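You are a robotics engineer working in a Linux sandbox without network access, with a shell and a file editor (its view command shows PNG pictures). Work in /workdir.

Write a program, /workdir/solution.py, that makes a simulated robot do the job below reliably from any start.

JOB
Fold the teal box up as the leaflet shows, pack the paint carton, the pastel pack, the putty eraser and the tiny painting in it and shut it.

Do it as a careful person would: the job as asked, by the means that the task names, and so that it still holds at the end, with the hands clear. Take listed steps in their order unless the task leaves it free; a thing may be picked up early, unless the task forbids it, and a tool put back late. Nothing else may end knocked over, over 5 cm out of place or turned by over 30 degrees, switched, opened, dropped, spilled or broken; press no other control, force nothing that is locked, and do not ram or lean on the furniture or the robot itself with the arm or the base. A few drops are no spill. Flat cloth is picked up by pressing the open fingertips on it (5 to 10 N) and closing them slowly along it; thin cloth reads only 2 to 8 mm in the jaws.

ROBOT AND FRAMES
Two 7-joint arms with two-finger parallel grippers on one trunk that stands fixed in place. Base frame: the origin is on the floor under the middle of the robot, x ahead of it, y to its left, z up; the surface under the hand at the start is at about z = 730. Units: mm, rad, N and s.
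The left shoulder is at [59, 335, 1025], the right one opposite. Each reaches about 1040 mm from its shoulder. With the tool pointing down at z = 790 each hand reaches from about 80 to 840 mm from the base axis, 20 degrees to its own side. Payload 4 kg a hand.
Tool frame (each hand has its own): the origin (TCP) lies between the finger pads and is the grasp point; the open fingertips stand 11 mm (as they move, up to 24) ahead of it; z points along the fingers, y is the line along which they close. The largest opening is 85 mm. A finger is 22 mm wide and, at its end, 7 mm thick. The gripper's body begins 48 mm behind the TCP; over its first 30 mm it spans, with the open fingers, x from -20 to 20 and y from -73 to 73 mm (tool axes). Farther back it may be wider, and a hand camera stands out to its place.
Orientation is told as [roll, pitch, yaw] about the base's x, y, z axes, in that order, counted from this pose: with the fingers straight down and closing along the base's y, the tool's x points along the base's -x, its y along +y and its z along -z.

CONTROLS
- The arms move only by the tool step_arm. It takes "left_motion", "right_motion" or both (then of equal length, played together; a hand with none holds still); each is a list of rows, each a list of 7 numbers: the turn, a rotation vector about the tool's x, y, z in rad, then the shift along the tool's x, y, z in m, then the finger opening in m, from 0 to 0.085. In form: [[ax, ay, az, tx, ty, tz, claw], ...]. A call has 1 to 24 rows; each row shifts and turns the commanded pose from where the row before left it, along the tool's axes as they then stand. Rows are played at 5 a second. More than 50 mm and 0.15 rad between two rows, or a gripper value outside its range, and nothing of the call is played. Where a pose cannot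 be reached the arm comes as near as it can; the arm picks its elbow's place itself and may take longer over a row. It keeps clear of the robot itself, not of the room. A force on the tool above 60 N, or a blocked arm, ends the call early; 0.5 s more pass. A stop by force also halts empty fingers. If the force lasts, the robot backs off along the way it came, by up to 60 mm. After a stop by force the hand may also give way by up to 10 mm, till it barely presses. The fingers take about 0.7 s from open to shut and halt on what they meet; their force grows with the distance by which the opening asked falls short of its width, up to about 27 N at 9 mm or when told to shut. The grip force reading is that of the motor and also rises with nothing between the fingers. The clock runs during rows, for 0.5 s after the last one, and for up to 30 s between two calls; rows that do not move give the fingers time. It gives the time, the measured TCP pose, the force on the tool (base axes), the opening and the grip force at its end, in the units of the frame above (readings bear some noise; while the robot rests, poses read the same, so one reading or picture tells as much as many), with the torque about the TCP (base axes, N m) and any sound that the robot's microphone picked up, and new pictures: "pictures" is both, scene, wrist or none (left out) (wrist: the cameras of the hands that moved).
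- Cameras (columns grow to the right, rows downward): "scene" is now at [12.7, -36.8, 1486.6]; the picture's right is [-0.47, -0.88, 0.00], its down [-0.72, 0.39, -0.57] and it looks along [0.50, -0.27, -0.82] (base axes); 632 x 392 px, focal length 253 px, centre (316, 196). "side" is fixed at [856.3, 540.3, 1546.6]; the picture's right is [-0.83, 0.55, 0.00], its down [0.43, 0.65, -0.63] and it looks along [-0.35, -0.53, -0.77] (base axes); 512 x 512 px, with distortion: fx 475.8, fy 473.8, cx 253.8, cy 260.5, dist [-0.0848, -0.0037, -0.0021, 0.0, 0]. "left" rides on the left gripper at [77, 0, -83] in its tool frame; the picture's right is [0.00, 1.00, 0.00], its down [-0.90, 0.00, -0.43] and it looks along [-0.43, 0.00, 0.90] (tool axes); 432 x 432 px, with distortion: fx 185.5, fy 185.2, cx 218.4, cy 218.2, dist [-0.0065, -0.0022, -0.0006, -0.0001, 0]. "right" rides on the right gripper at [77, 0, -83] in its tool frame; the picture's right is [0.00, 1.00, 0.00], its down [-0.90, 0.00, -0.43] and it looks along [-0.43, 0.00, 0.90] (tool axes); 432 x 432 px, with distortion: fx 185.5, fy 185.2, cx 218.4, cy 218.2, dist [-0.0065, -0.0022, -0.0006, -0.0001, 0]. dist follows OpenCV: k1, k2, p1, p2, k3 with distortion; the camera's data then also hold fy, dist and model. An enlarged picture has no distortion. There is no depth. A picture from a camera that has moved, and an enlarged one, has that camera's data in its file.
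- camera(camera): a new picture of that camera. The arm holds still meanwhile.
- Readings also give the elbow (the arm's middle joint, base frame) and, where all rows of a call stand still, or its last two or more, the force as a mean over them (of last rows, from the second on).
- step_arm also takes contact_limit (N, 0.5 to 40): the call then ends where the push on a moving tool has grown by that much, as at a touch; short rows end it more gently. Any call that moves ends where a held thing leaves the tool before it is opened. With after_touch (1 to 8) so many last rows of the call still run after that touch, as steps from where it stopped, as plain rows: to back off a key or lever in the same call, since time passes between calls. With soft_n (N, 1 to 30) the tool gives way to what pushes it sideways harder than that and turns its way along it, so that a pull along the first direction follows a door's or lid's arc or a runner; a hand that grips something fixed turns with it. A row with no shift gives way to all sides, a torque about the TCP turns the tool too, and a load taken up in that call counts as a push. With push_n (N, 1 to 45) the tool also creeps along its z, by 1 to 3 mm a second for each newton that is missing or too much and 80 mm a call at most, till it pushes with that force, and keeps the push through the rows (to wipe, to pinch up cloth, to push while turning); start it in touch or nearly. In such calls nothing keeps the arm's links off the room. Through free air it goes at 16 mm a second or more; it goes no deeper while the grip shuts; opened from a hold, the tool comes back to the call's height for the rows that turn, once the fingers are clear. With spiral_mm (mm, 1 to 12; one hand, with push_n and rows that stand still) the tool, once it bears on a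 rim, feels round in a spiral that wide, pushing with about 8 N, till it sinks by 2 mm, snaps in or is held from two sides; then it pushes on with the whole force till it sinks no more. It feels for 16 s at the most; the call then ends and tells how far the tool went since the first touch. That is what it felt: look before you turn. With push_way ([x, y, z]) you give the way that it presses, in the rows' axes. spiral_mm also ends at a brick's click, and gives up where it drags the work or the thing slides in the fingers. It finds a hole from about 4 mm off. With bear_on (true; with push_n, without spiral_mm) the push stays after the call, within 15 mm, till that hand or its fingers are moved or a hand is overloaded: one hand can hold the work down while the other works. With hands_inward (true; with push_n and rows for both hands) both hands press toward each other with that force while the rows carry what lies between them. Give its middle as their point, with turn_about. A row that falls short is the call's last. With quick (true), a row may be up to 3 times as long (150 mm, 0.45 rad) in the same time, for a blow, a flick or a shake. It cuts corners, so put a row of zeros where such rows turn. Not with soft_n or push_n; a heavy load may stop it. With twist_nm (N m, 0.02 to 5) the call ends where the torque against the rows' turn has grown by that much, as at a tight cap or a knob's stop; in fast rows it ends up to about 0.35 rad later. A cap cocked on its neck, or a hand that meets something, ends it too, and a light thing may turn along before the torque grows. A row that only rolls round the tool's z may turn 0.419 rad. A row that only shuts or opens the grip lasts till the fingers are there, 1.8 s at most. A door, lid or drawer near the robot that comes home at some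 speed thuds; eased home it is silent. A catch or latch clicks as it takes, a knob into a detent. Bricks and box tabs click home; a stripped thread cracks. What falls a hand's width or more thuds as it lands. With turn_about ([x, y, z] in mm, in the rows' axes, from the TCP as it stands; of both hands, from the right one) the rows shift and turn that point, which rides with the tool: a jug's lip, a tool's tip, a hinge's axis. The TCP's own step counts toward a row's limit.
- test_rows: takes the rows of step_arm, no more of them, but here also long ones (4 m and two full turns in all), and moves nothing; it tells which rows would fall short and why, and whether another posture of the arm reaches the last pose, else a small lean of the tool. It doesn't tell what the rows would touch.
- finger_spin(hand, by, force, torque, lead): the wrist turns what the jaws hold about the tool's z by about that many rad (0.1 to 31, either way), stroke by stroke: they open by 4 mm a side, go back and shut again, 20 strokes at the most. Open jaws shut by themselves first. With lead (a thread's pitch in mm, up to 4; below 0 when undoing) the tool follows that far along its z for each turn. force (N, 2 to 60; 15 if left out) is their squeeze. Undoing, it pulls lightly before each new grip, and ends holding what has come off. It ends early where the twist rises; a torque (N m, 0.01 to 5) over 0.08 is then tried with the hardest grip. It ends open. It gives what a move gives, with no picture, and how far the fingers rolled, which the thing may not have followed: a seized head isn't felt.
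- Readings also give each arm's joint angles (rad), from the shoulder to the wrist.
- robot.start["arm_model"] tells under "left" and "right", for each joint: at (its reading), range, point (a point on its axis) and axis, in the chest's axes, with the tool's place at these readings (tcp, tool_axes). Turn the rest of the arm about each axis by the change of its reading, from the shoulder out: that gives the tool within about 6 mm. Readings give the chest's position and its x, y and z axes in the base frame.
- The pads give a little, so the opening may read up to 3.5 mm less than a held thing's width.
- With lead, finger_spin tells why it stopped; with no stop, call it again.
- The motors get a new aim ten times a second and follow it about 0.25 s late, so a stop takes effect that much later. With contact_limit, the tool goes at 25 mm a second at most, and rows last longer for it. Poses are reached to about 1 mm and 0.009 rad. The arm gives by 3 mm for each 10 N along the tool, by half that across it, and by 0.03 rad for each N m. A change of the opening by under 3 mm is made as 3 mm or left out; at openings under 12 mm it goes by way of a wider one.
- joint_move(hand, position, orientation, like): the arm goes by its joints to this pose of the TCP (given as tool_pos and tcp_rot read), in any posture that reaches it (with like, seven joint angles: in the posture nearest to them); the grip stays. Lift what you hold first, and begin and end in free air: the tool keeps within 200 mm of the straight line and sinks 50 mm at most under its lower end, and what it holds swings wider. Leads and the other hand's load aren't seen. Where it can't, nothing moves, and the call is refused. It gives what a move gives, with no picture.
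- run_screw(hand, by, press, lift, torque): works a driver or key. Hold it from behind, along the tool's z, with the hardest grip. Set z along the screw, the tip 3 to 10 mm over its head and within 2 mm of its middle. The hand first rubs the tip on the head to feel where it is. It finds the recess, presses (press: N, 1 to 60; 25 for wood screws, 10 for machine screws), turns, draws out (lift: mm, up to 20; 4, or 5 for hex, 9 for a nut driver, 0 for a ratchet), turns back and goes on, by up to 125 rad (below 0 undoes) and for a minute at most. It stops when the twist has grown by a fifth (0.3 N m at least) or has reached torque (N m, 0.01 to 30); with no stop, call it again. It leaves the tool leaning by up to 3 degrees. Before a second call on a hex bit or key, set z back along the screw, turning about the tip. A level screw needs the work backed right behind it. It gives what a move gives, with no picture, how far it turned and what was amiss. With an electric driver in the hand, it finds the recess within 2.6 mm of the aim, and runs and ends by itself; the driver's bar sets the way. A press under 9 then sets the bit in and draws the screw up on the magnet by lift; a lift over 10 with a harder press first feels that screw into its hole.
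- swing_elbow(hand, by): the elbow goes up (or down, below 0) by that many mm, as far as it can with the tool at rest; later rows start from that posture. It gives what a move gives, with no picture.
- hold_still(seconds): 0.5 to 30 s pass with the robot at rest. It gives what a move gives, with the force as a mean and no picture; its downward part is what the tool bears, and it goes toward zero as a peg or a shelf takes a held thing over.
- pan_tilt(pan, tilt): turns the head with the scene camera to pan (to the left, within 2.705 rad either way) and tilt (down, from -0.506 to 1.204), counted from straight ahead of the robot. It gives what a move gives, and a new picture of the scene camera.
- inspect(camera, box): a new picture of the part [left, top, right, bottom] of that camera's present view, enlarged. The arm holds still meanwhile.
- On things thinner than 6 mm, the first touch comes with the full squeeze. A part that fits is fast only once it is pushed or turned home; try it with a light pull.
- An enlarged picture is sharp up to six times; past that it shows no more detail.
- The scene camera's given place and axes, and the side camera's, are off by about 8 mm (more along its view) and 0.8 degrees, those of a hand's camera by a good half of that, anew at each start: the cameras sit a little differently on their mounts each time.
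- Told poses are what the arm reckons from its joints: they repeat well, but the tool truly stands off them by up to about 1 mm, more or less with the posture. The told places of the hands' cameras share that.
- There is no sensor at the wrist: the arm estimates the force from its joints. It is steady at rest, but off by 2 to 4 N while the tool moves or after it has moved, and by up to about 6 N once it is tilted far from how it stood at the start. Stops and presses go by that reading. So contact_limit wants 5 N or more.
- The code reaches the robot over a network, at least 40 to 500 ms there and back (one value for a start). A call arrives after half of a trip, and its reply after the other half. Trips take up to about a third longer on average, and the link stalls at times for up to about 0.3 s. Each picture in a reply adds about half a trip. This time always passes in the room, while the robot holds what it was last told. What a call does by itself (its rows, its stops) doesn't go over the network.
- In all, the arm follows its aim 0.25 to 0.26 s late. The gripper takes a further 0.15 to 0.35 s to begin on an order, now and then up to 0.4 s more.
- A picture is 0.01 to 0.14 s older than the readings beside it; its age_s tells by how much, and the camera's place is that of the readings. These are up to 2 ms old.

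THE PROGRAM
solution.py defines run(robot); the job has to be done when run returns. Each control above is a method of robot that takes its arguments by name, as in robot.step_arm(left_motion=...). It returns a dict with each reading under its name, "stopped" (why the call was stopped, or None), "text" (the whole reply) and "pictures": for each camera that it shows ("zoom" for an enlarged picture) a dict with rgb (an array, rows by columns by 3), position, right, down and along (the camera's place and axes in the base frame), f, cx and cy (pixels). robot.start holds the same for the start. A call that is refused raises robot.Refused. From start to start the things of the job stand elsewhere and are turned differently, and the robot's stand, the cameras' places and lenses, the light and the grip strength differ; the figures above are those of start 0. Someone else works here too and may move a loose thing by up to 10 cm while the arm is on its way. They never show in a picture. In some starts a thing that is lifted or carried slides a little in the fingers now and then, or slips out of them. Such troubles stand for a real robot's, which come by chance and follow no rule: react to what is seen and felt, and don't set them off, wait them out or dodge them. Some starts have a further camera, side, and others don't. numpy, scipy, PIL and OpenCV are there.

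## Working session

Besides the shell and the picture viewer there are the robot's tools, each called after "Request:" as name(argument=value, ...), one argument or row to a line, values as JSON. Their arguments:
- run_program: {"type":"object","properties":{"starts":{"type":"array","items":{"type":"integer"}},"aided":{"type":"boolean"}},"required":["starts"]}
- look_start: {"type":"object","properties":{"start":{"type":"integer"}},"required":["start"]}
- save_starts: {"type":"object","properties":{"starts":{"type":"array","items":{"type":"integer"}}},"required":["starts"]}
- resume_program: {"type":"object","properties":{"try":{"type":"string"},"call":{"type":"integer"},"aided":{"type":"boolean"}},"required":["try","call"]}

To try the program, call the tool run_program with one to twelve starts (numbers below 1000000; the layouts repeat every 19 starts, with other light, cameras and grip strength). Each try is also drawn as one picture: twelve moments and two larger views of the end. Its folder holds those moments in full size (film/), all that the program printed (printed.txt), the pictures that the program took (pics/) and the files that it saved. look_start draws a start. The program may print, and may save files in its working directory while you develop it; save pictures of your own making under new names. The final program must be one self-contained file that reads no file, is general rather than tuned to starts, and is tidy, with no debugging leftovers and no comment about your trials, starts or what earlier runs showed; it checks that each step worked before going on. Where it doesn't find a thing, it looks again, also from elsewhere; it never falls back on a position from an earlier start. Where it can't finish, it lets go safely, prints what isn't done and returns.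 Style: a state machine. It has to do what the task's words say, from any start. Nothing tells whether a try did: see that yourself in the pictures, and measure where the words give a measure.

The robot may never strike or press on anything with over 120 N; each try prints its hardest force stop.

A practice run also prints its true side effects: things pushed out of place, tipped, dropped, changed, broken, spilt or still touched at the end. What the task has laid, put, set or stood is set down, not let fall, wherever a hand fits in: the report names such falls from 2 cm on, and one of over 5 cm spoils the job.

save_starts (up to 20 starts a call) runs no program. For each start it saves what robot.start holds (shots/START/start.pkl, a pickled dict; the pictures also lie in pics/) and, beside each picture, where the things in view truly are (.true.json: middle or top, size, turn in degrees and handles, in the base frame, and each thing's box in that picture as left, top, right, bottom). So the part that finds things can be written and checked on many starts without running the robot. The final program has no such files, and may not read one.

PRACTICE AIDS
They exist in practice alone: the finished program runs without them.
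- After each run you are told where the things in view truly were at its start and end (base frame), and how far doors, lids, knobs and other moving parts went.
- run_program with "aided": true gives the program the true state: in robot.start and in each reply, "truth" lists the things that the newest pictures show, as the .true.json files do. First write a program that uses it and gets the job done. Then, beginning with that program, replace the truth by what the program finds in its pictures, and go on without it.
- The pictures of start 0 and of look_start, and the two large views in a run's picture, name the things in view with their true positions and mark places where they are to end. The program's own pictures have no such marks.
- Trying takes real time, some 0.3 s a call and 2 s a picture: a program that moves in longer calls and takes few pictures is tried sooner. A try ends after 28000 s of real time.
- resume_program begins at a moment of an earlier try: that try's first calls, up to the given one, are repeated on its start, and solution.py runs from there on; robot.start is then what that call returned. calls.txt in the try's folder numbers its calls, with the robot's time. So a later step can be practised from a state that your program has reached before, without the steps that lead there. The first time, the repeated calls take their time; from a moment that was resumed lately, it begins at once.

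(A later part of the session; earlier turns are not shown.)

```bash
cd /workdir; ls; cp -r src src_064; cat build.sh; wc -l src/*; cat src/a_rig*
```

```text
build.sh
dev
info.py
info2.py
mont.py
pics
rect.py
runs
shots
solution.py
src
src_050
src_057
src_062
start0
#!/bin/bash
# build.sh final | dev [python lines] ; SNAP=file resumes
cd /workdir
if [ "$1" = final ]; then cat src/*.py > solution.py; else
cat src/*.py dev/wrap.py > solution.py; echo "$2" >> solution.py
[ -n "$SNAP" ] && echo "RESUME='$(base64 -w0 $SNAP)'" >> solution.py; fi
python3 -c "import ast;ast.parse(open('solution.py').read())" && python3 -c "exec(open('solution.py').read())"
  276 src/a_rig.py
  147 src/b_model.py
  271 src/c_vision.py
  178 src/d_room.py
  323 src/e_folder.py
  101 src/e_packer.py
  488 src/f_job.py
 1784 total
"""Fold the teal box, pack the four art things in it and shut it.

The wrist cameras find the blank, the things and the free room on the table.
The blank is slid to a place that both arms reach and folded in the leaflet's
order: one hand holds it down while the other bends each crease well past its
angle, since card springs back. Every step is checked in a picture and done
again where it fell short.

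Units are mm, degrees and newtons. The box frame has its origin on the table
under the middle of the floor, u toward the right side and v toward the lid.
"""
import re
from collections import Counter, namedtuple
from contextlib import suppress

import cv2
import numpy as np
from scipy import ndimage, optimize
from scipy.spatial.transform import Rotation

L, R = "left", "right"
X, Y, Z = np.eye(3)
Pose = namedtuple("Pose", "p axes width")


class GiveUp(Exception):
    """The job cannot be carried on."""


class Jam(Exception):
    """A move was stopped by force or fell short."""


class Slip(Exception):
    """A carried thing left the fingers."""


# ---------------------------------------------------------------- geometry

def vec(*values):
    return np.array(values, float)


def sin(angle):
    return np.sin(np.radians(angle))


def cos(angle):
    return np.cos(np.radians(angle))


def wrap(angle, period=360):
    return (angle + period / 2) % period - period / 2


def turn(axis, angle):
    return Rotation.from_rotvec(axis / np.linalg.norm(axis) * np.radians(angle)).as_matrix()


def down(yaw):
    """Tool axes with the fingers down; at yaw 0 the camera is on the robot's side."""
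    return turn(Z, yaw) @ np.diag([-1.0, 1.0, -1.0])


def tip_length(width):
    """How far the fingertips stand ahead of the TCP at this opening."""
    return 24 - 57.15 * (0.9957 - np.sqrt(1 - (width / 114.3 - 0.0924) ** 2))


FINGERS = np.array([(x, y * (7 if z > -7 else 12), z)
                    for x in (-11, 11) for y in (-1, 1) for z in np.arange(-40, 0.1, 0.5)])
FINGERTIPS = FINGERS[FINGERS[:, 2] == 0]
HAND_OUTLINE = np.array([(-52, -45, 0), (-52, 45, 0), (-20, -70, 0), (-20, 70, 0), (20, -70, 0),
                         (20, 70, 0), (95, -30, 0), (95, 30, 0)])


def lead(axes, way):
    """How far the shut fingertips stand out from their middle in a direction."""
    return (FINGERTIPS @ axes.T @ way).max()


class Frame:
    """A frame that lies flat on the table."""

    def __init__(self, x, y, yaw, z):
        self.origin = vec(x, y, z)
        self.yaw = yaw
        self.axes = turn(Z, yaw)

    def to_base(self, points):
        return self.origin + np.asarray(points, float) @ self.axes.T

    def from_base(self, points):
        return (np.asarray(points, float) - self.origin) @ self.axes

    def moved(self, dx=0, dy=0, dyaw=0):
        x, y, z = self.origin
        return Frame(x + dx, y + dy, self.yaw + dyaw, z)

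    def within(self, u, v, yaw):
        """Another flat frame, given in this one."""
        x, y, z = self.to_base((u, v, 0))
        return Frame(x, y, self.yaw + yaw, z)

    def tip(self, point, axes, width=0):
        """The pose that puts the middle of the fingertips at a point of this frame."""
        axes = self.axes @ axes
        return Pose(self.to_base(point) - axes[:, 2] * tip_length(width), axes, width)


# ---------------------------------------------------------------- the arms

SHOULDER = {L: vec(60, 335, 1025), R: vec(60, -335, 1025)}
YAW_RANGE = {L: (-70, 250), R: (20, 340)}
WRIST_LENGTH = 310
WRIST_RANGE = (258, 722)


def reach_margin(hand, pose):
    """By how much the wrist lies within the shell that it can reach."""
    wrist = pose.p - WRIST_LENGTH * pose.axes[:, 2]
    distance = np.linalg.norm(wrist - SHOULDER[hand])
    return min(distance - WRIST_RANGE[0], WRIST_RANGE[1] - distance)


def leaned(hand, pose, axis=None, limit=25):
    """The pose, leaned about its fingertips as little as brings it within reach.

    Without an axis it leans toward the shoulder or away from it.
    """
    length = tip_length(pose.width)
    tip = pose.p + length * pose.axes[:, 2]
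    axis = np.cross(Z, tip - SHOULDER[hand]) if axis is None else axis
    best = pose
    for lean in sorted(range(-limit, limit + 1), key=abs):
        axes = turn(axis, lean) @ pose.axes
        option = Pose(tip - length * axes[:, 2], axes, pose.width)
        if reach_margin(hand, option) > reach_margin(hand, best):
            best = option
        if reach_margin(hand, best) >= 0:
            break
    return best


def hand_yaw(hand, axes):
    """The tool's yaw, counted within the range of that hand's last joint."""
    middle = np.mean(YAW_RANGE[hand])
    return middle + wrap(np.degrees(np.arctan2(-axes[1, 0], -axes[0, 0])) - middle)


class Rig:
    """Both arms, driven by absolute poses."""

    def __init__(self, robot):
        self.robot = robot
        self.state = robot.start
        self.aim = {}
        self.carrying = False
        self.clicks = 0
        for hand in (L, R):
            self.aim[hand] = self.pose(hand)._replace(width=min(85, self.width(hand)))

    def note(self, reply):
        self.state = reply
        self.clicks += "".join(re.findall("heard:.*", reply["text"])).count("click")

    def width(self, hand):
        return self.state[hand + "_width"]

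    def force(self, hand):
        return np.array(self.state[hand + "_wrist_force"], float)

    def pose(self, hand):
        axes = Rotation.from_euler("xyz", self.state[hand + "_tcp_rot"]).as_matrix() @ down(0)
        return Pose(np.array(self.state[hand + "_tool_pos"], float), axes, self.width(hand))

    def fingertips(self, hand):
        pose = self.pose(hand)
        return pose.p + pose.axes[:, 2] * tip_length(pose.width)

    def sync(self, hand):
        """Take the measured pose for the commanded one."""
        self.aim[hand] = self.pose(hand)._replace(width=self.aim[hand].width)

    def subdivide(self, paths, step, swing):
        """Cut the paths of the hands into steps short enough for a row each."""
        last = {hand: self.aim[hand] for hand in paths}
        steps = []
        for goals in zip(*paths.values()):
            goals = dict(zip(paths, goals))
            spin = {h: Rotation.from_matrix(last[h].axes.T @ goals[h].axes).as_rotvec()
                    for h in paths}
            need = max(max(np.linalg.norm(goals[h].p - last[h].p) / step,
                           np.degrees(np.linalg.norm(spin[h])) / swing) for h in paths)
            count = max(1, int(np.ceil(need - 1e-6)))
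            for part in np.arange(1, count + 1) / count:
                steps.append({h: Pose(last[h].p + part * (goals[h].p - last[h].p),
                                      last[h].axes @ Rotation.from_rotvec(part * spin[h]).as_matrix(),
                                      goals[h].width) for h in paths})
            last = goals
        return steps

    def rows(self, hand, poses):
        rows, last = [], self.aim[hand]
        for pose in poses:
            spin = Rotation.from_matrix(last.axes.T @ pose.axes).as_rotvec()
            shift = last.axes.T @ (pose.p - last.p) / 1000
            rows.append([float(x) for x in (*spin, *shift, np.clip(pose.width, 0, 85) / 1000)])
            last = pose
        return rows

    def play(self, paths, step=40, swing=7.5, settle=1, **options):
        """Move the hands through their poses together. True if a touch ended the move."""
        steps = self.subdivide(paths, step, swing)
        steps += steps[-1:] * settle
        while steps:
            batch, steps = steps[:24], steps[24:]
            motions = {h + "_motion": self.rows(h, [s[h] for s in batch]) for h in paths}
            self.note(self.robot.step_arm(**motions, **options))
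            self.aim.update(batch[-1])
            stopped = self.state["stopped"] or ""
            short = re.search(r"out of reach.*?row (\d+).*?short by ([\d.]+)", self.state["text"])
            if stopped or short or "push_n" in options:
                for hand in paths:
                    self.sync(hand)
            if "as much as was asked" in stopped:
                return True
            if "left the tool" in stopped:
                if self.carrying:
                    self.carrying = False
                    raise Slip()
                row = re.search(r"row (\d+)", stopped)
                rest = batch[int(row[1]) - 1 if row else -1:]
            elif stopped or (short and float(short[2]) > 10):
                raise Jam(stopped or "a pose is out of reach")
            elif short:
                rest = batch[int(short[1]):]
            else:
                continue
            steps = self.subdivide({h: [s[h] for s in rest + steps] for h in paths}, step, swing)
        return False

    def go(self, hand, *poses, **options):
        return self.play({hand: poses}, **options)

    def shift(self, hand, by, **options):
        aim = self.aim[hand]
        return self.go(hand, aim._replace(p=aim.p + by), **options)

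    def grip(self, hand, width, settle=3):
        self.go(hand, self.aim[hand]._replace(width=width), settle=settle)

    def wait(self, seconds):
        self.note(self.robot.hold_still(seconds=seconds))

    def travel(self, hand, goal, height):
        """Go up to a height, across while turning the way the wrist can, and down."""
        self.sync(hand)
        start = self.aim[hand]
        above = [vec(*pose.p[:2], max(pose.p[2], height)) for pose in (start, goal)]
        yaws = [hand_yaw(hand, pose.axes) for pose in (start, goal)]
        path = [start._replace(p=above[0])]
        if abs(yaws[1] - yaws[0]) > 120:
            path.append(Pose(np.mean(above, axis=0), down(np.mean(yaws)), goal.width))
        path.append(goal._replace(p=above[1]))
        self.go(hand, *(leaned(hand, pose) for pose in path), goal)

    def take_posture(self, hand, pose, joints):
        """Go to a pose in free air, in the posture nearest to these joint angles."""
        angles = Rotation.from_matrix(pose.axes @ down(0).T).as_euler("xyz")
        self.note(self.robot.joint_move(hand=hand, position=pose.p.tolist(),
                                        orientation=angles.tolist(), like=list(joints)))
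        self.sync(hand)

    def picture(self, hand):
        return self.robot.camera(camera=hand)["pictures"][hand]
```

```bash
cd /workdir; cat src/b_model.py src/c_vision.py
```

```text
# ---------------------------------------------------------------- the box

BOARD = 3.0
Panel = namedtuple("Panel", "parent hinge out outline")
Edges = namedtuple("Edges", "points along outward owner")


def symmetric(*half):
    return [*half, *((-u, v) for u, v in reversed(half))]


def cut_panels():
    """Each panel's parent, a point of its crease, its way outward and its flat outline."""
    panels = {
        "floor": (None, (0, 0), (0, 1), symmetric((101.5, -81.6), (101.5, 81.5))),
        "front wall": ("floor", (0, -81.6), (0, -1), symmetric((103, -129.7), (103, -81.6))),
        "wall top": ("front wall", (0, -129.7), (0, -1),
                     symmetric((98.7, -136.5), (98.7, -129.7))),
        "inner wall": ("wall top", (0, -136.5), (0, -1),
                       symmetric((96.1, -182.3), (98.7, -136.5))),
        "back wall": ("floor", (0, 81.5), (0, 1), symmetric((103, 81.5), (103, 129.7))),
        "lid": ("back wall", (0, 129.7), (0, 1), symmetric((97.5, 129.7), (97.5, 282.1))),
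        "flap": ("lid", (0, 282.1), (0, 1), symmetric((93.4, 282.1), (80.5, 322.3))),
    }
    for side, s in (("left", -1), ("right", 1)):
        parts = {
            "side": ("floor", (101.5, 0), (1, 0),
                     [(101.5, -78.2), (149.5, -78.2), (149.5, 78.2), (101.5, 78.2)]),
            "front ear": (side + " side", (126, -78.2), (0, -1),
                          [(104.5, -138.3), (137.7, -138.3), (147.7, -118.3), (147.7, -78.2),
                           (104.5, -78.2)]),
            "back ear": (side + " side", (126, 78.2), (0, 1),
                         [(104.5, 78.2), (147.7, 78.2), (147.7, 113.3), (137.7, 133.3),
                          (104.5, 133.3)]),
            "wing": ("lid", (97.2, 205), (1, 0),
                     [(97.2, 135), (107, 138.5), (117, 147.2), (125.3, 157.3), (136.9, 180),
                      (136.9, 260.3), (97.2, 276.8)]),
            "tab": ("inner wall", (57, -182.3), (0, -1),
                    [(41, -185.3), (73, -185.3), (74, -182.3), (40, -182.3)]),
        }
        for part, (parent, hinge, out, outline) in parts.items():
            panels[side + " " + part] = (parent, (s * hinge[0], hinge[1]), (s * out[0], out[1]),
                                         [(s * u, v) for u, v in outline[::s]])
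    return {name: Panel(parent, vec(*hinge, BOARD / 2), vec(*out, 0), np.array(outline, float))
            for name, (parent, hinge, out, outline) in panels.items()}


PANELS = cut_panels()


def span(name):
    """How far a panel reaches out from its crease."""
    panel = PANELS[name]
    return ((panel.outline - panel.hinge[:2]) @ panel.out[:2]).max()


def family(names):
    """The numbers of these panels and of all that hang on them."""
    names = set(names)
    for name, panel in PANELS.items():
        if panel.parent in names:
            names.add(name)
    return [number for number, name in enumerate(PANELS) if name in names]


def inside(outline, points):
    """Which points lie within a convex outline that runs counterclockwise."""
    side = np.roll(outline, -1, axis=0) - outline
    to = points[:, None, :2] - outline
    return (side[:, 0] * to[..., 1] - side[:, 1] * to[..., 0] >= 0).all(axis=1)


def on_blank(points):
    return np.any([inside(panel.outline, points) for panel in PANELS.values()], axis=0)


def panel_edges(spacing=5):
    """Points along the edges of the flat panels, in the middle of the board."""
    rows = []
    for index, panel in enumerate(PANELS.values()):
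        for a, b in zip(panel.outline, np.roll(panel.outline, -1, axis=0)):
            length = np.linalg.norm(b - a)
            du, dv = (b - a) / length
            count = int(length / spacing)
            for part in (np.arange(count) + 0.5) / max(count, 1):
                rows.append([*(a + part * (b - a)), BOARD / 2, du, dv, 0, dv, -du, 0, index])
    rows = np.array(rows)
    return Edges(rows[:, :3], rows[:, 3:6], rows[:, 6:9], rows[:, 9].astype(int))


EDGES = panel_edges()
CUT = ~on_blank(EDGES.points + 0.5 * EDGES.outward)
GRID = np.stack(np.meshgrid(np.arange(-168, 170, 16), np.arange(-200, 345, 16), BOARD / 2),
                axis=-1).reshape(-1, 3)


class Box:
    """Where the box lies and how far each crease is bent."""

    def __init__(self, frame, angles=None):
        self.frame = frame
        self.angles = {**dict.fromkeys(PANELS, 0.0), **(angles or {})}
        self.placing = {None: (frame.axes, frame.origin)}
        for name, panel in PANELS.items():
            axes, origin = self.placing[panel.parent]
            bend = turn(np.cross(panel.out, Z), self.angles[name])
            self.placing[name] = (axes @ bend, origin + axes @ (panel.hinge - bend @ panel.hinge))

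    def bent(self, angles):
        return Box(self.frame, {**self.angles, **angles})

    def placed(self, frame):
        return Box(frame, self.angles)

    def to_base(self, name, points):
        axes, origin = self.placing[name]
        return origin + np.asarray(points, float) @ axes.T

    def face_edges(self, eye):
        """The edges in the base frame, on the face of each panel that the eye sees."""
        axes, origin = (np.array(x)[EDGES.owner] for x in zip(*map(self.placing.get, PANELS)))
        points, along, outward = (np.einsum("nij,nj->ni", axes, x) for x in EDGES[:3])
        points += origin
        normal = axes[:, :, 2]
        facing = np.sign(np.sum(normal * (eye - points), axis=1, keepdims=True))
        return Edges(points + normal * facing * BOARD / 2, along, outward, EDGES.owner)

    def crossings(self, eye, points):
        """For each panel, where the rays from the eye through the points meet it.

        The result is a share of the way to the point, or infinite for a miss.
        """
        shares = []
        for name, panel in PANELS.items():
            axes, origin = self.placing[name]
            start, ray = (eye - origin) @ axes, (points - eye) @ axes
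            share = (BOARD / 2 - start[2]) / np.where(np.abs(ray[:, 2]) < 1e-9, 1e-9, ray[:, 2])
            hit = inside(panel.outline, start + share[:, None] * ray) & (share > 0)
            shares.append(np.where(hit, share, np.inf))
        return np.array(shares)

    def surface(self):
        """Points spread over all the panels, in the base frame."""
        return np.vstack([self.to_base(name, GRID[inside(panel.outline, GRID)])
                          for name, panel in PANELS.items()])


# ---------------------------------------------------------------- seeing

def sample(image, pixels, outside=0.0):
    """The image's values at fractional pixel places."""
    return ndimage.map_coordinates(image, [pixels[..., 1], pixels[..., 0]], order=1, cval=outside)


def ramp(value, low, high):
    return np.clip((value - low) / (high - low), 0, 1)


WOOD_TINT = vec(-0.26, -0.35)
TEAL_TINT = vec(0.62, -0.04)


class View:
    """A picture of a wrist camera, sorted by colour, with the camera's place.

    The camera's colour cast is read anew off the table wherever enough of it shows.
    """

    def __init__(self, picture, tool, mount, cast):
        self.camera = picture
        self.tool_axes = tool.axes
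        self.mount = mount
        rgb = picture["rgb"].astype(np.float32)
        rows, columns = np.indices(rgb.shape[:2])
        between_fingers = (np.abs(columns - picture["cx"]) < 0.7 * tool.width) & (rows < 340)
        self.clear = ((rows < 240) | between_fingers).astype(np.float32)

        # Colour is judged by the ratios green / red and blue / green, which shade leaves alone.
        logs = np.log(cv2.GaussianBlur(rgb, (0, 0), 0.7) + 6)
        tint = np.diff(logs, axis=2)
        woody = ((np.abs(tint - WOOD_TINT) < 0.35).all(axis=2) & (tint.sum(axis=2) < -0.27)
                 & (self.clear > 0))
        if woody.sum() > 3000:
            cast[:] = np.median(tint[woody], axis=0) - WOOD_TINT
        tint -= cast
        green, blue = tint[..., 0], tint[..., 1]
        off_wood = np.linalg.norm((tint - WOOD_TINT) / (0.1, 0.15), axis=2)
        self.wood = ramp(off_wood, 1.7, 1.0) * self.clear
        self.teal = ramp(green, 0.12, 0.32) * ramp(np.abs(blue + 0.03), 0.25, 0.15) * self.clear
        self.hues = {"red": ramp(green - blue, -0.15, -0.35) * ramp(green, -0.15, -0.3),
                     "yellow": ramp(green - blue, 0.25, 0.5) * ramp(green, 0, -0.1),
                     "blue": ramp(blue, 0.1, 0.3),
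                     "green": ramp(green, 0.05, 0.15) * ramp(blue, 0.05, 0)}
        off_teal = np.linalg.norm((tint - TEAL_TINT) / (0.2, 0.08), axis=2)
        apart = np.maximum(np.minimum(off_wood, off_teal) - 0.8, 0)
        apart /= np.maximum(ndimage.maximum_filter(apart, 5), 1)
        self.thing = ndimage.grey_opening(ndimage.grey_closing(apart, 4), 3)
        self.card = rgb[..., 1] - 0.77 * rgb[..., 0]

    def eye(self):
        return self.camera["position"] + self.tool_axes @ self.mount[3:]

    def project(self, points, mount=None):
        """Pixel places of base points. The mount is the camera's true turn and shift."""
        camera, tool = self.camera, self.tool_axes
        mount = self.mount if mount is None else mount
        told = np.array([camera["right"], camera["down"], camera["along"]]).T
        axes = Rotation.from_rotvec(tool @ mount[:3], degrees=True).as_matrix() @ told
        local = (points - camera["position"] - tool @ mount[3:]) @ axes
        depth = np.maximum(local[..., 2], 1)
        x, y = (np.clip(local[..., i] / depth, -2, 2) for i in (0, 1))
        k1, k2, p1, p2, k3 = camera.get("dist", np.zeros(5))
        r2 = x * x + y * y
        gain = 1 + r2 * (k1 + r2 * (k2 + r2 * k3))
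        x, y = (x * gain + 2 * p1 * x * y + p2 * (r2 + 2 * x * x),
                y * gain + 2 * p2 * x * y + p1 * (r2 + 2 * y * y))
        return np.stack([camera["cx"] + x * camera["f"],
                         camera["cy"] + y * camera.get("fy", camera["f"])], axis=-1)

    def at(self, image, points):
        return sample(image, self.project(points))

    def edges_in_sight(self, box, owners):
        """Where the teal of these panels should end in the picture: at the outline or at a cut.

        Returns the points, their pixel places and the way off the panel in the picture.
        """
        eye = self.eye()
        chosen = np.isin(EDGES.owner, owners)
        points, along, outward, owner = (x[chosen] for x in box.face_edges(eye))
        pixels = self.project(points)
        along = self.project(points + along) - pixels
        normals = along[:, ::-1] * (1, -1) / (np.linalg.norm(along, axis=1, keepdims=True) + 1e-9)
        scale = np.sum((self.project(points + outward) - pixels) * normals, axis=1)
        normals *= np.sign(scale)[:, None]
        shares = box.crossings(eye, points)
        shares[owner, np.arange(len(points))] = np.inf
        beyond = points + outward * (3 / np.maximum(np.abs(scale), 0.1))[:, None]
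        outline = np.isinf(box.crossings(eye, beyond)).all(axis=0)
        cut = CUT[chosen] & (np.sum(outward * (eye - points), axis=1) > 0.3 * (eye - points)[:, 2])
        seen = ((outline | cut) & (shares.min(axis=0) > 0.999) & (np.abs(scale) > 0.05)
                & (np.linalg.norm(along, axis=1) > 0.15)
                & (sample(self.clear, pixels + 3 * normals) > 0.99)
                & (sample(self.clear, pixels - 3 * normals) > 0.99))
        return points[seen], pixels[seen], normals[seen]


Matches = namedtuple("Matches", "view points normals found expected")


def match_edges(view, box, reach, owners):
    """Pair the model's edges with the nearest places where teal ends in the picture."""
    points, pixels, normals = view.edges_in_sight(box, owners)
    offsets = np.arange(-reach - 3, reach + 3.01, 0.5)
    lines = pixels[:, None] + offsets[:, None] * normals[:, None]
    fall = -ndimage.gaussian_filter1d(sample(view.card, lines, np.nan), 1.5, axis=1, order=1)
    teal = sample(view.teal, lines)
    fall = np.nan_to_num(fall)[:, 5:-5]
    score = (fall * teal[:, :-10] * (1 - teal[:, 10:] * 0.5))[:, 1:-1]
    best = score.argmax(axis=1) + 1
    row = np.arange(len(best))
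    before, peak, after = (fall[row, best + i] for i in (-1, 0, 1))
    fine = np.clip((after - before) / (2 * np.maximum(2 * peak - before - after, 1e-3)), -1, 1)
    found = pixels + (offsets[best + 5] + 0.5 * fine)[:, None] * normals
    good = score.max(axis=1, initial=0) > 2
    uncovered = sample(np.maximum(view.teal, view.wood), pixels - 2 * normals) > 0.5
    return Matches(view, box.frame.from_base(points[good]), normals[good], found[good],
                   int(np.sum(uncovered | good)))


def misfit(matches, frame, mount=None):
    pixels = matches.view.project(frame.to_base(matches.points), mount)
    return np.sum((pixels - matches.found) * matches.normals, axis=1)


def fit_frame(views, box, mounts=(), unknown=(), reaches=(10, 5, 3)):
    """Shift and turn the box onto its edges; the mounts given are corrected along with it.

    Panels at an unknown angle are left out. Returns the box and the share of
    its edges that the pictures bear out.
    """
    owners = np.setdiff1d(EDGES.owner, family(unknown))
    spread = np.tile([0.5, 0.5, 0.5, 5, 5, 5], len(mounts))
    for reach in reaches:
        matches = [match_edges(view, box, reach, owners) for view in views]

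        def residuals(x):
            frame = box.frame.moved(*x[:3])
            trial = {id(mount): x[3 + 6 * i:9 + 6 * i] for i, mount in enumerate(mounts)}
            errors = np.hstack([misfit(m, frame, trial.get(id(m.view.mount))) for m in matches])
            damped = np.sign(errors) * reach / 5 * np.sqrt(np.log1p((5 * errors / reach) ** 2))
            return np.concatenate([damped, x[:3] / 30, x[3:] / spread / 2])

        x = optimize.least_squares(residuals, np.concatenate([np.zeros(3), *mounts]),
                                   max_nfev=30).x
        box = box.placed(box.frame.moved(*x[:3]))
        for i, mount in enumerate(mounts):
            mount[:] = x[3 + 6 * i:9 + 6 * i]
    agreeing = sum(np.sum(np.abs(misfit(m, box.frame)) < 1.2) for m in matches)
    return box, agreeing / max(40, sum(m.expected for m in matches))


def best_frame(frame, score, rounds):
    """Search ever finer grids of shifts and turns; score(frame, shifts) rates many at once."""
    for distance, step, angle, swing in rounds:
        shifts = np.arange(-distance, distance + step / 2, step)
        shifts = np.stack(np.meshgrid(shifts, shifts, 0), axis=-1).reshape(-1, 1, 3)
        trials = []
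        for dyaw in np.arange(-angle, angle + swing / 2, swing):
            scores = score(frame.moved(dyaw=dyaw), shifts)
            trials.append((scores.max(), *shifts[scores.argmax(), 0, :2], dyaw))
        value, *change = max(trials)
        frame = frame.moved(*change)
    return frame, value


def search_box(views, box, distance, angle):
    """The place within a distance and an angle where the box covers the teal best."""
    on = box.surface()
    around = box.frame.to_base(GRID)
    around = around[np.isinf(box.crossings(views[0].eye(), around)).all(axis=0)]
    points = box.frame.from_base(np.vstack([on, around]))
    weights = np.r_[np.ones(len(on)), -np.ones(len(around))]
    evidence = [cv2.GaussianBlur(view.teal - view.clear / 2, (0, 0), 2) for view in views]

    def score(frame, shifts):
        moved = frame.to_base(points) + shifts
        return sum(view.at(image, moved) for view, image in zip(views, evidence)) @ weights

    return box.placed(best_frame(box.frame, score, [(distance, 20, angle, 10), (18, 6, 9, 3)])[0])


def edge_evidence(view, box, owners):
    """Counts for the edges of these panels that the picture shows, against those it lacks."""
    _, pixels, normals = view.edges_in_sight(box, owners)
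    within, beyond = (sample(view.card, pixels + k * normals) for k in (-1.2, 1.2))
    fall = np.clip((within - beyond) / np.maximum(within, 15), 0, 1)
    return np.sum(fall * sample(view.teal, pixels - 2 * normals) - 0.15)


def measure_crease(view, box, name, low, high):
    """The angle of a crease, within limits, that the picture shows best."""
    def evidence(angle):
        return edge_evidence(view, box.bent({name: angle}), family([name]))

    best = max(np.arange(low, high + 1, 2.0), key=evidence)
    return max(best + np.arange(-1.5, 2, 0.5), key=evidence)


# ---------------------------------------------------------------- the things to pack

# The fingers close along the side grip_side, which leaves them room in the thing's slot.
Thing = namedtuple("Thing", "size hues grip_side slot")
THINGS = {
    "paint carton": Thing((95, 28, 20), ["red"], 1, (-56, 1.5, 90)),
    "pastel pack": Thing((75, 48, 18), ["blue"], 1, (0, -18, 90)),
    "putty eraser": Thing((45, 34, 17), ["yellow"], 0, (0, 44, 0)),
    "tiny painting": Thing((70, 50, 17), ["red", "green"], 0, (56, 1.5, 90)),
}


def rim(size, spacing=6):
    """Points round a rectangle about the origin, and the way outward at each."""
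    points, normals = [], []
    for across, along in ((0, 1), (1, 0)):
        count = int(size[along] / spacing)
        for sign in (-1, 1):
            normal = sign * np.eye(3)[across]
            for part in (np.arange(count) + 0.5) / count - 0.5:
                points.append(normal * size[across] / 2 + np.eye(3)[along] * part * size[along])
                normals.append(normal)
    return np.array(points), np.array(normals)


def fit_thing(view, thing, frame, angle=90):
    """The place near a frame where the thing's outline and colours fit, and how well."""
    points, normals = rim(thing.size)
    top = Z * thing.size[2]
    skin = np.vstack([points + top / 2, points - normals + top, 0.6 * points[::2] + top,
                      0.2 * points[::4] + top])
    pixel = np.linalg.norm(view.eye() - frame.origin) / view.camera["f"]

    def outline_fit(frame, shifts, gap=2.2 * pixel):
        # The outline runs along the foot of the sides in sight and the top of the others.
        hidden = np.sum(normals * (frame.from_base(view.eye()) - points), axis=1) < 0
        outline = points + hidden[:, None] * top
        within, beyond = (view.project(frame.to_base(outline + k * normals) + shifts)
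                          for k in (-gap, gap))
        return np.mean((sample(view.thing, within) - sample(view.thing, beyond))
                       * sample(view.clear, beyond), axis=1)

    def whole_fit(frame, shifts, gap=max(4, 3 * pixel)):
        value = outline_fit(frame, shifts, gap)
        pixels = view.project(frame.to_base(skin) + shifts)
        for hue, image in view.hues.items():
            share = sample(image, pixels).mean(axis=1)
            if hue in thing.hues:
                value *= ramp(share, 0, 0.08)
            elif hue != "green":
                value *= ramp(share, 0.3, 0.05)
        return value

    frame, _ = best_frame(frame, whole_fit, [(35, 5, angle, 9)])
    frame, _ = best_frame(frame, outline_fit, [(7.5, 1.5, 8, 2), (1, 0.5, 2, 0.5)])
    return frame, whole_fit(frame, np.zeros((1, 1, 3)), 3 * pixel)[0]


def find_thing(view, thing, cells):
    """The best place for the thing among the cells of a grid, and how well it fits there."""
    top = cells + Z * thing.size[2]
    likely = np.prod([ndimage.gaussian_filter(view.at(view.hues[hue] * view.clear, top), 3)
                      for hue in thing.hues], axis=0)
    peaks = (likely == ndimage.maximum_filter(likely, 9)) & (likely > 0.05 ** len(thing.hues))
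    seeds = cells[peaks][np.argsort(-likely[peaks])[:4]]
    fits = [fit_thing(view, thing, Frame(x, y, 0, z)) for x, y, z in seeds]
    return max(fits, key=lambda fit: fit[1], default=(None, 0))
```

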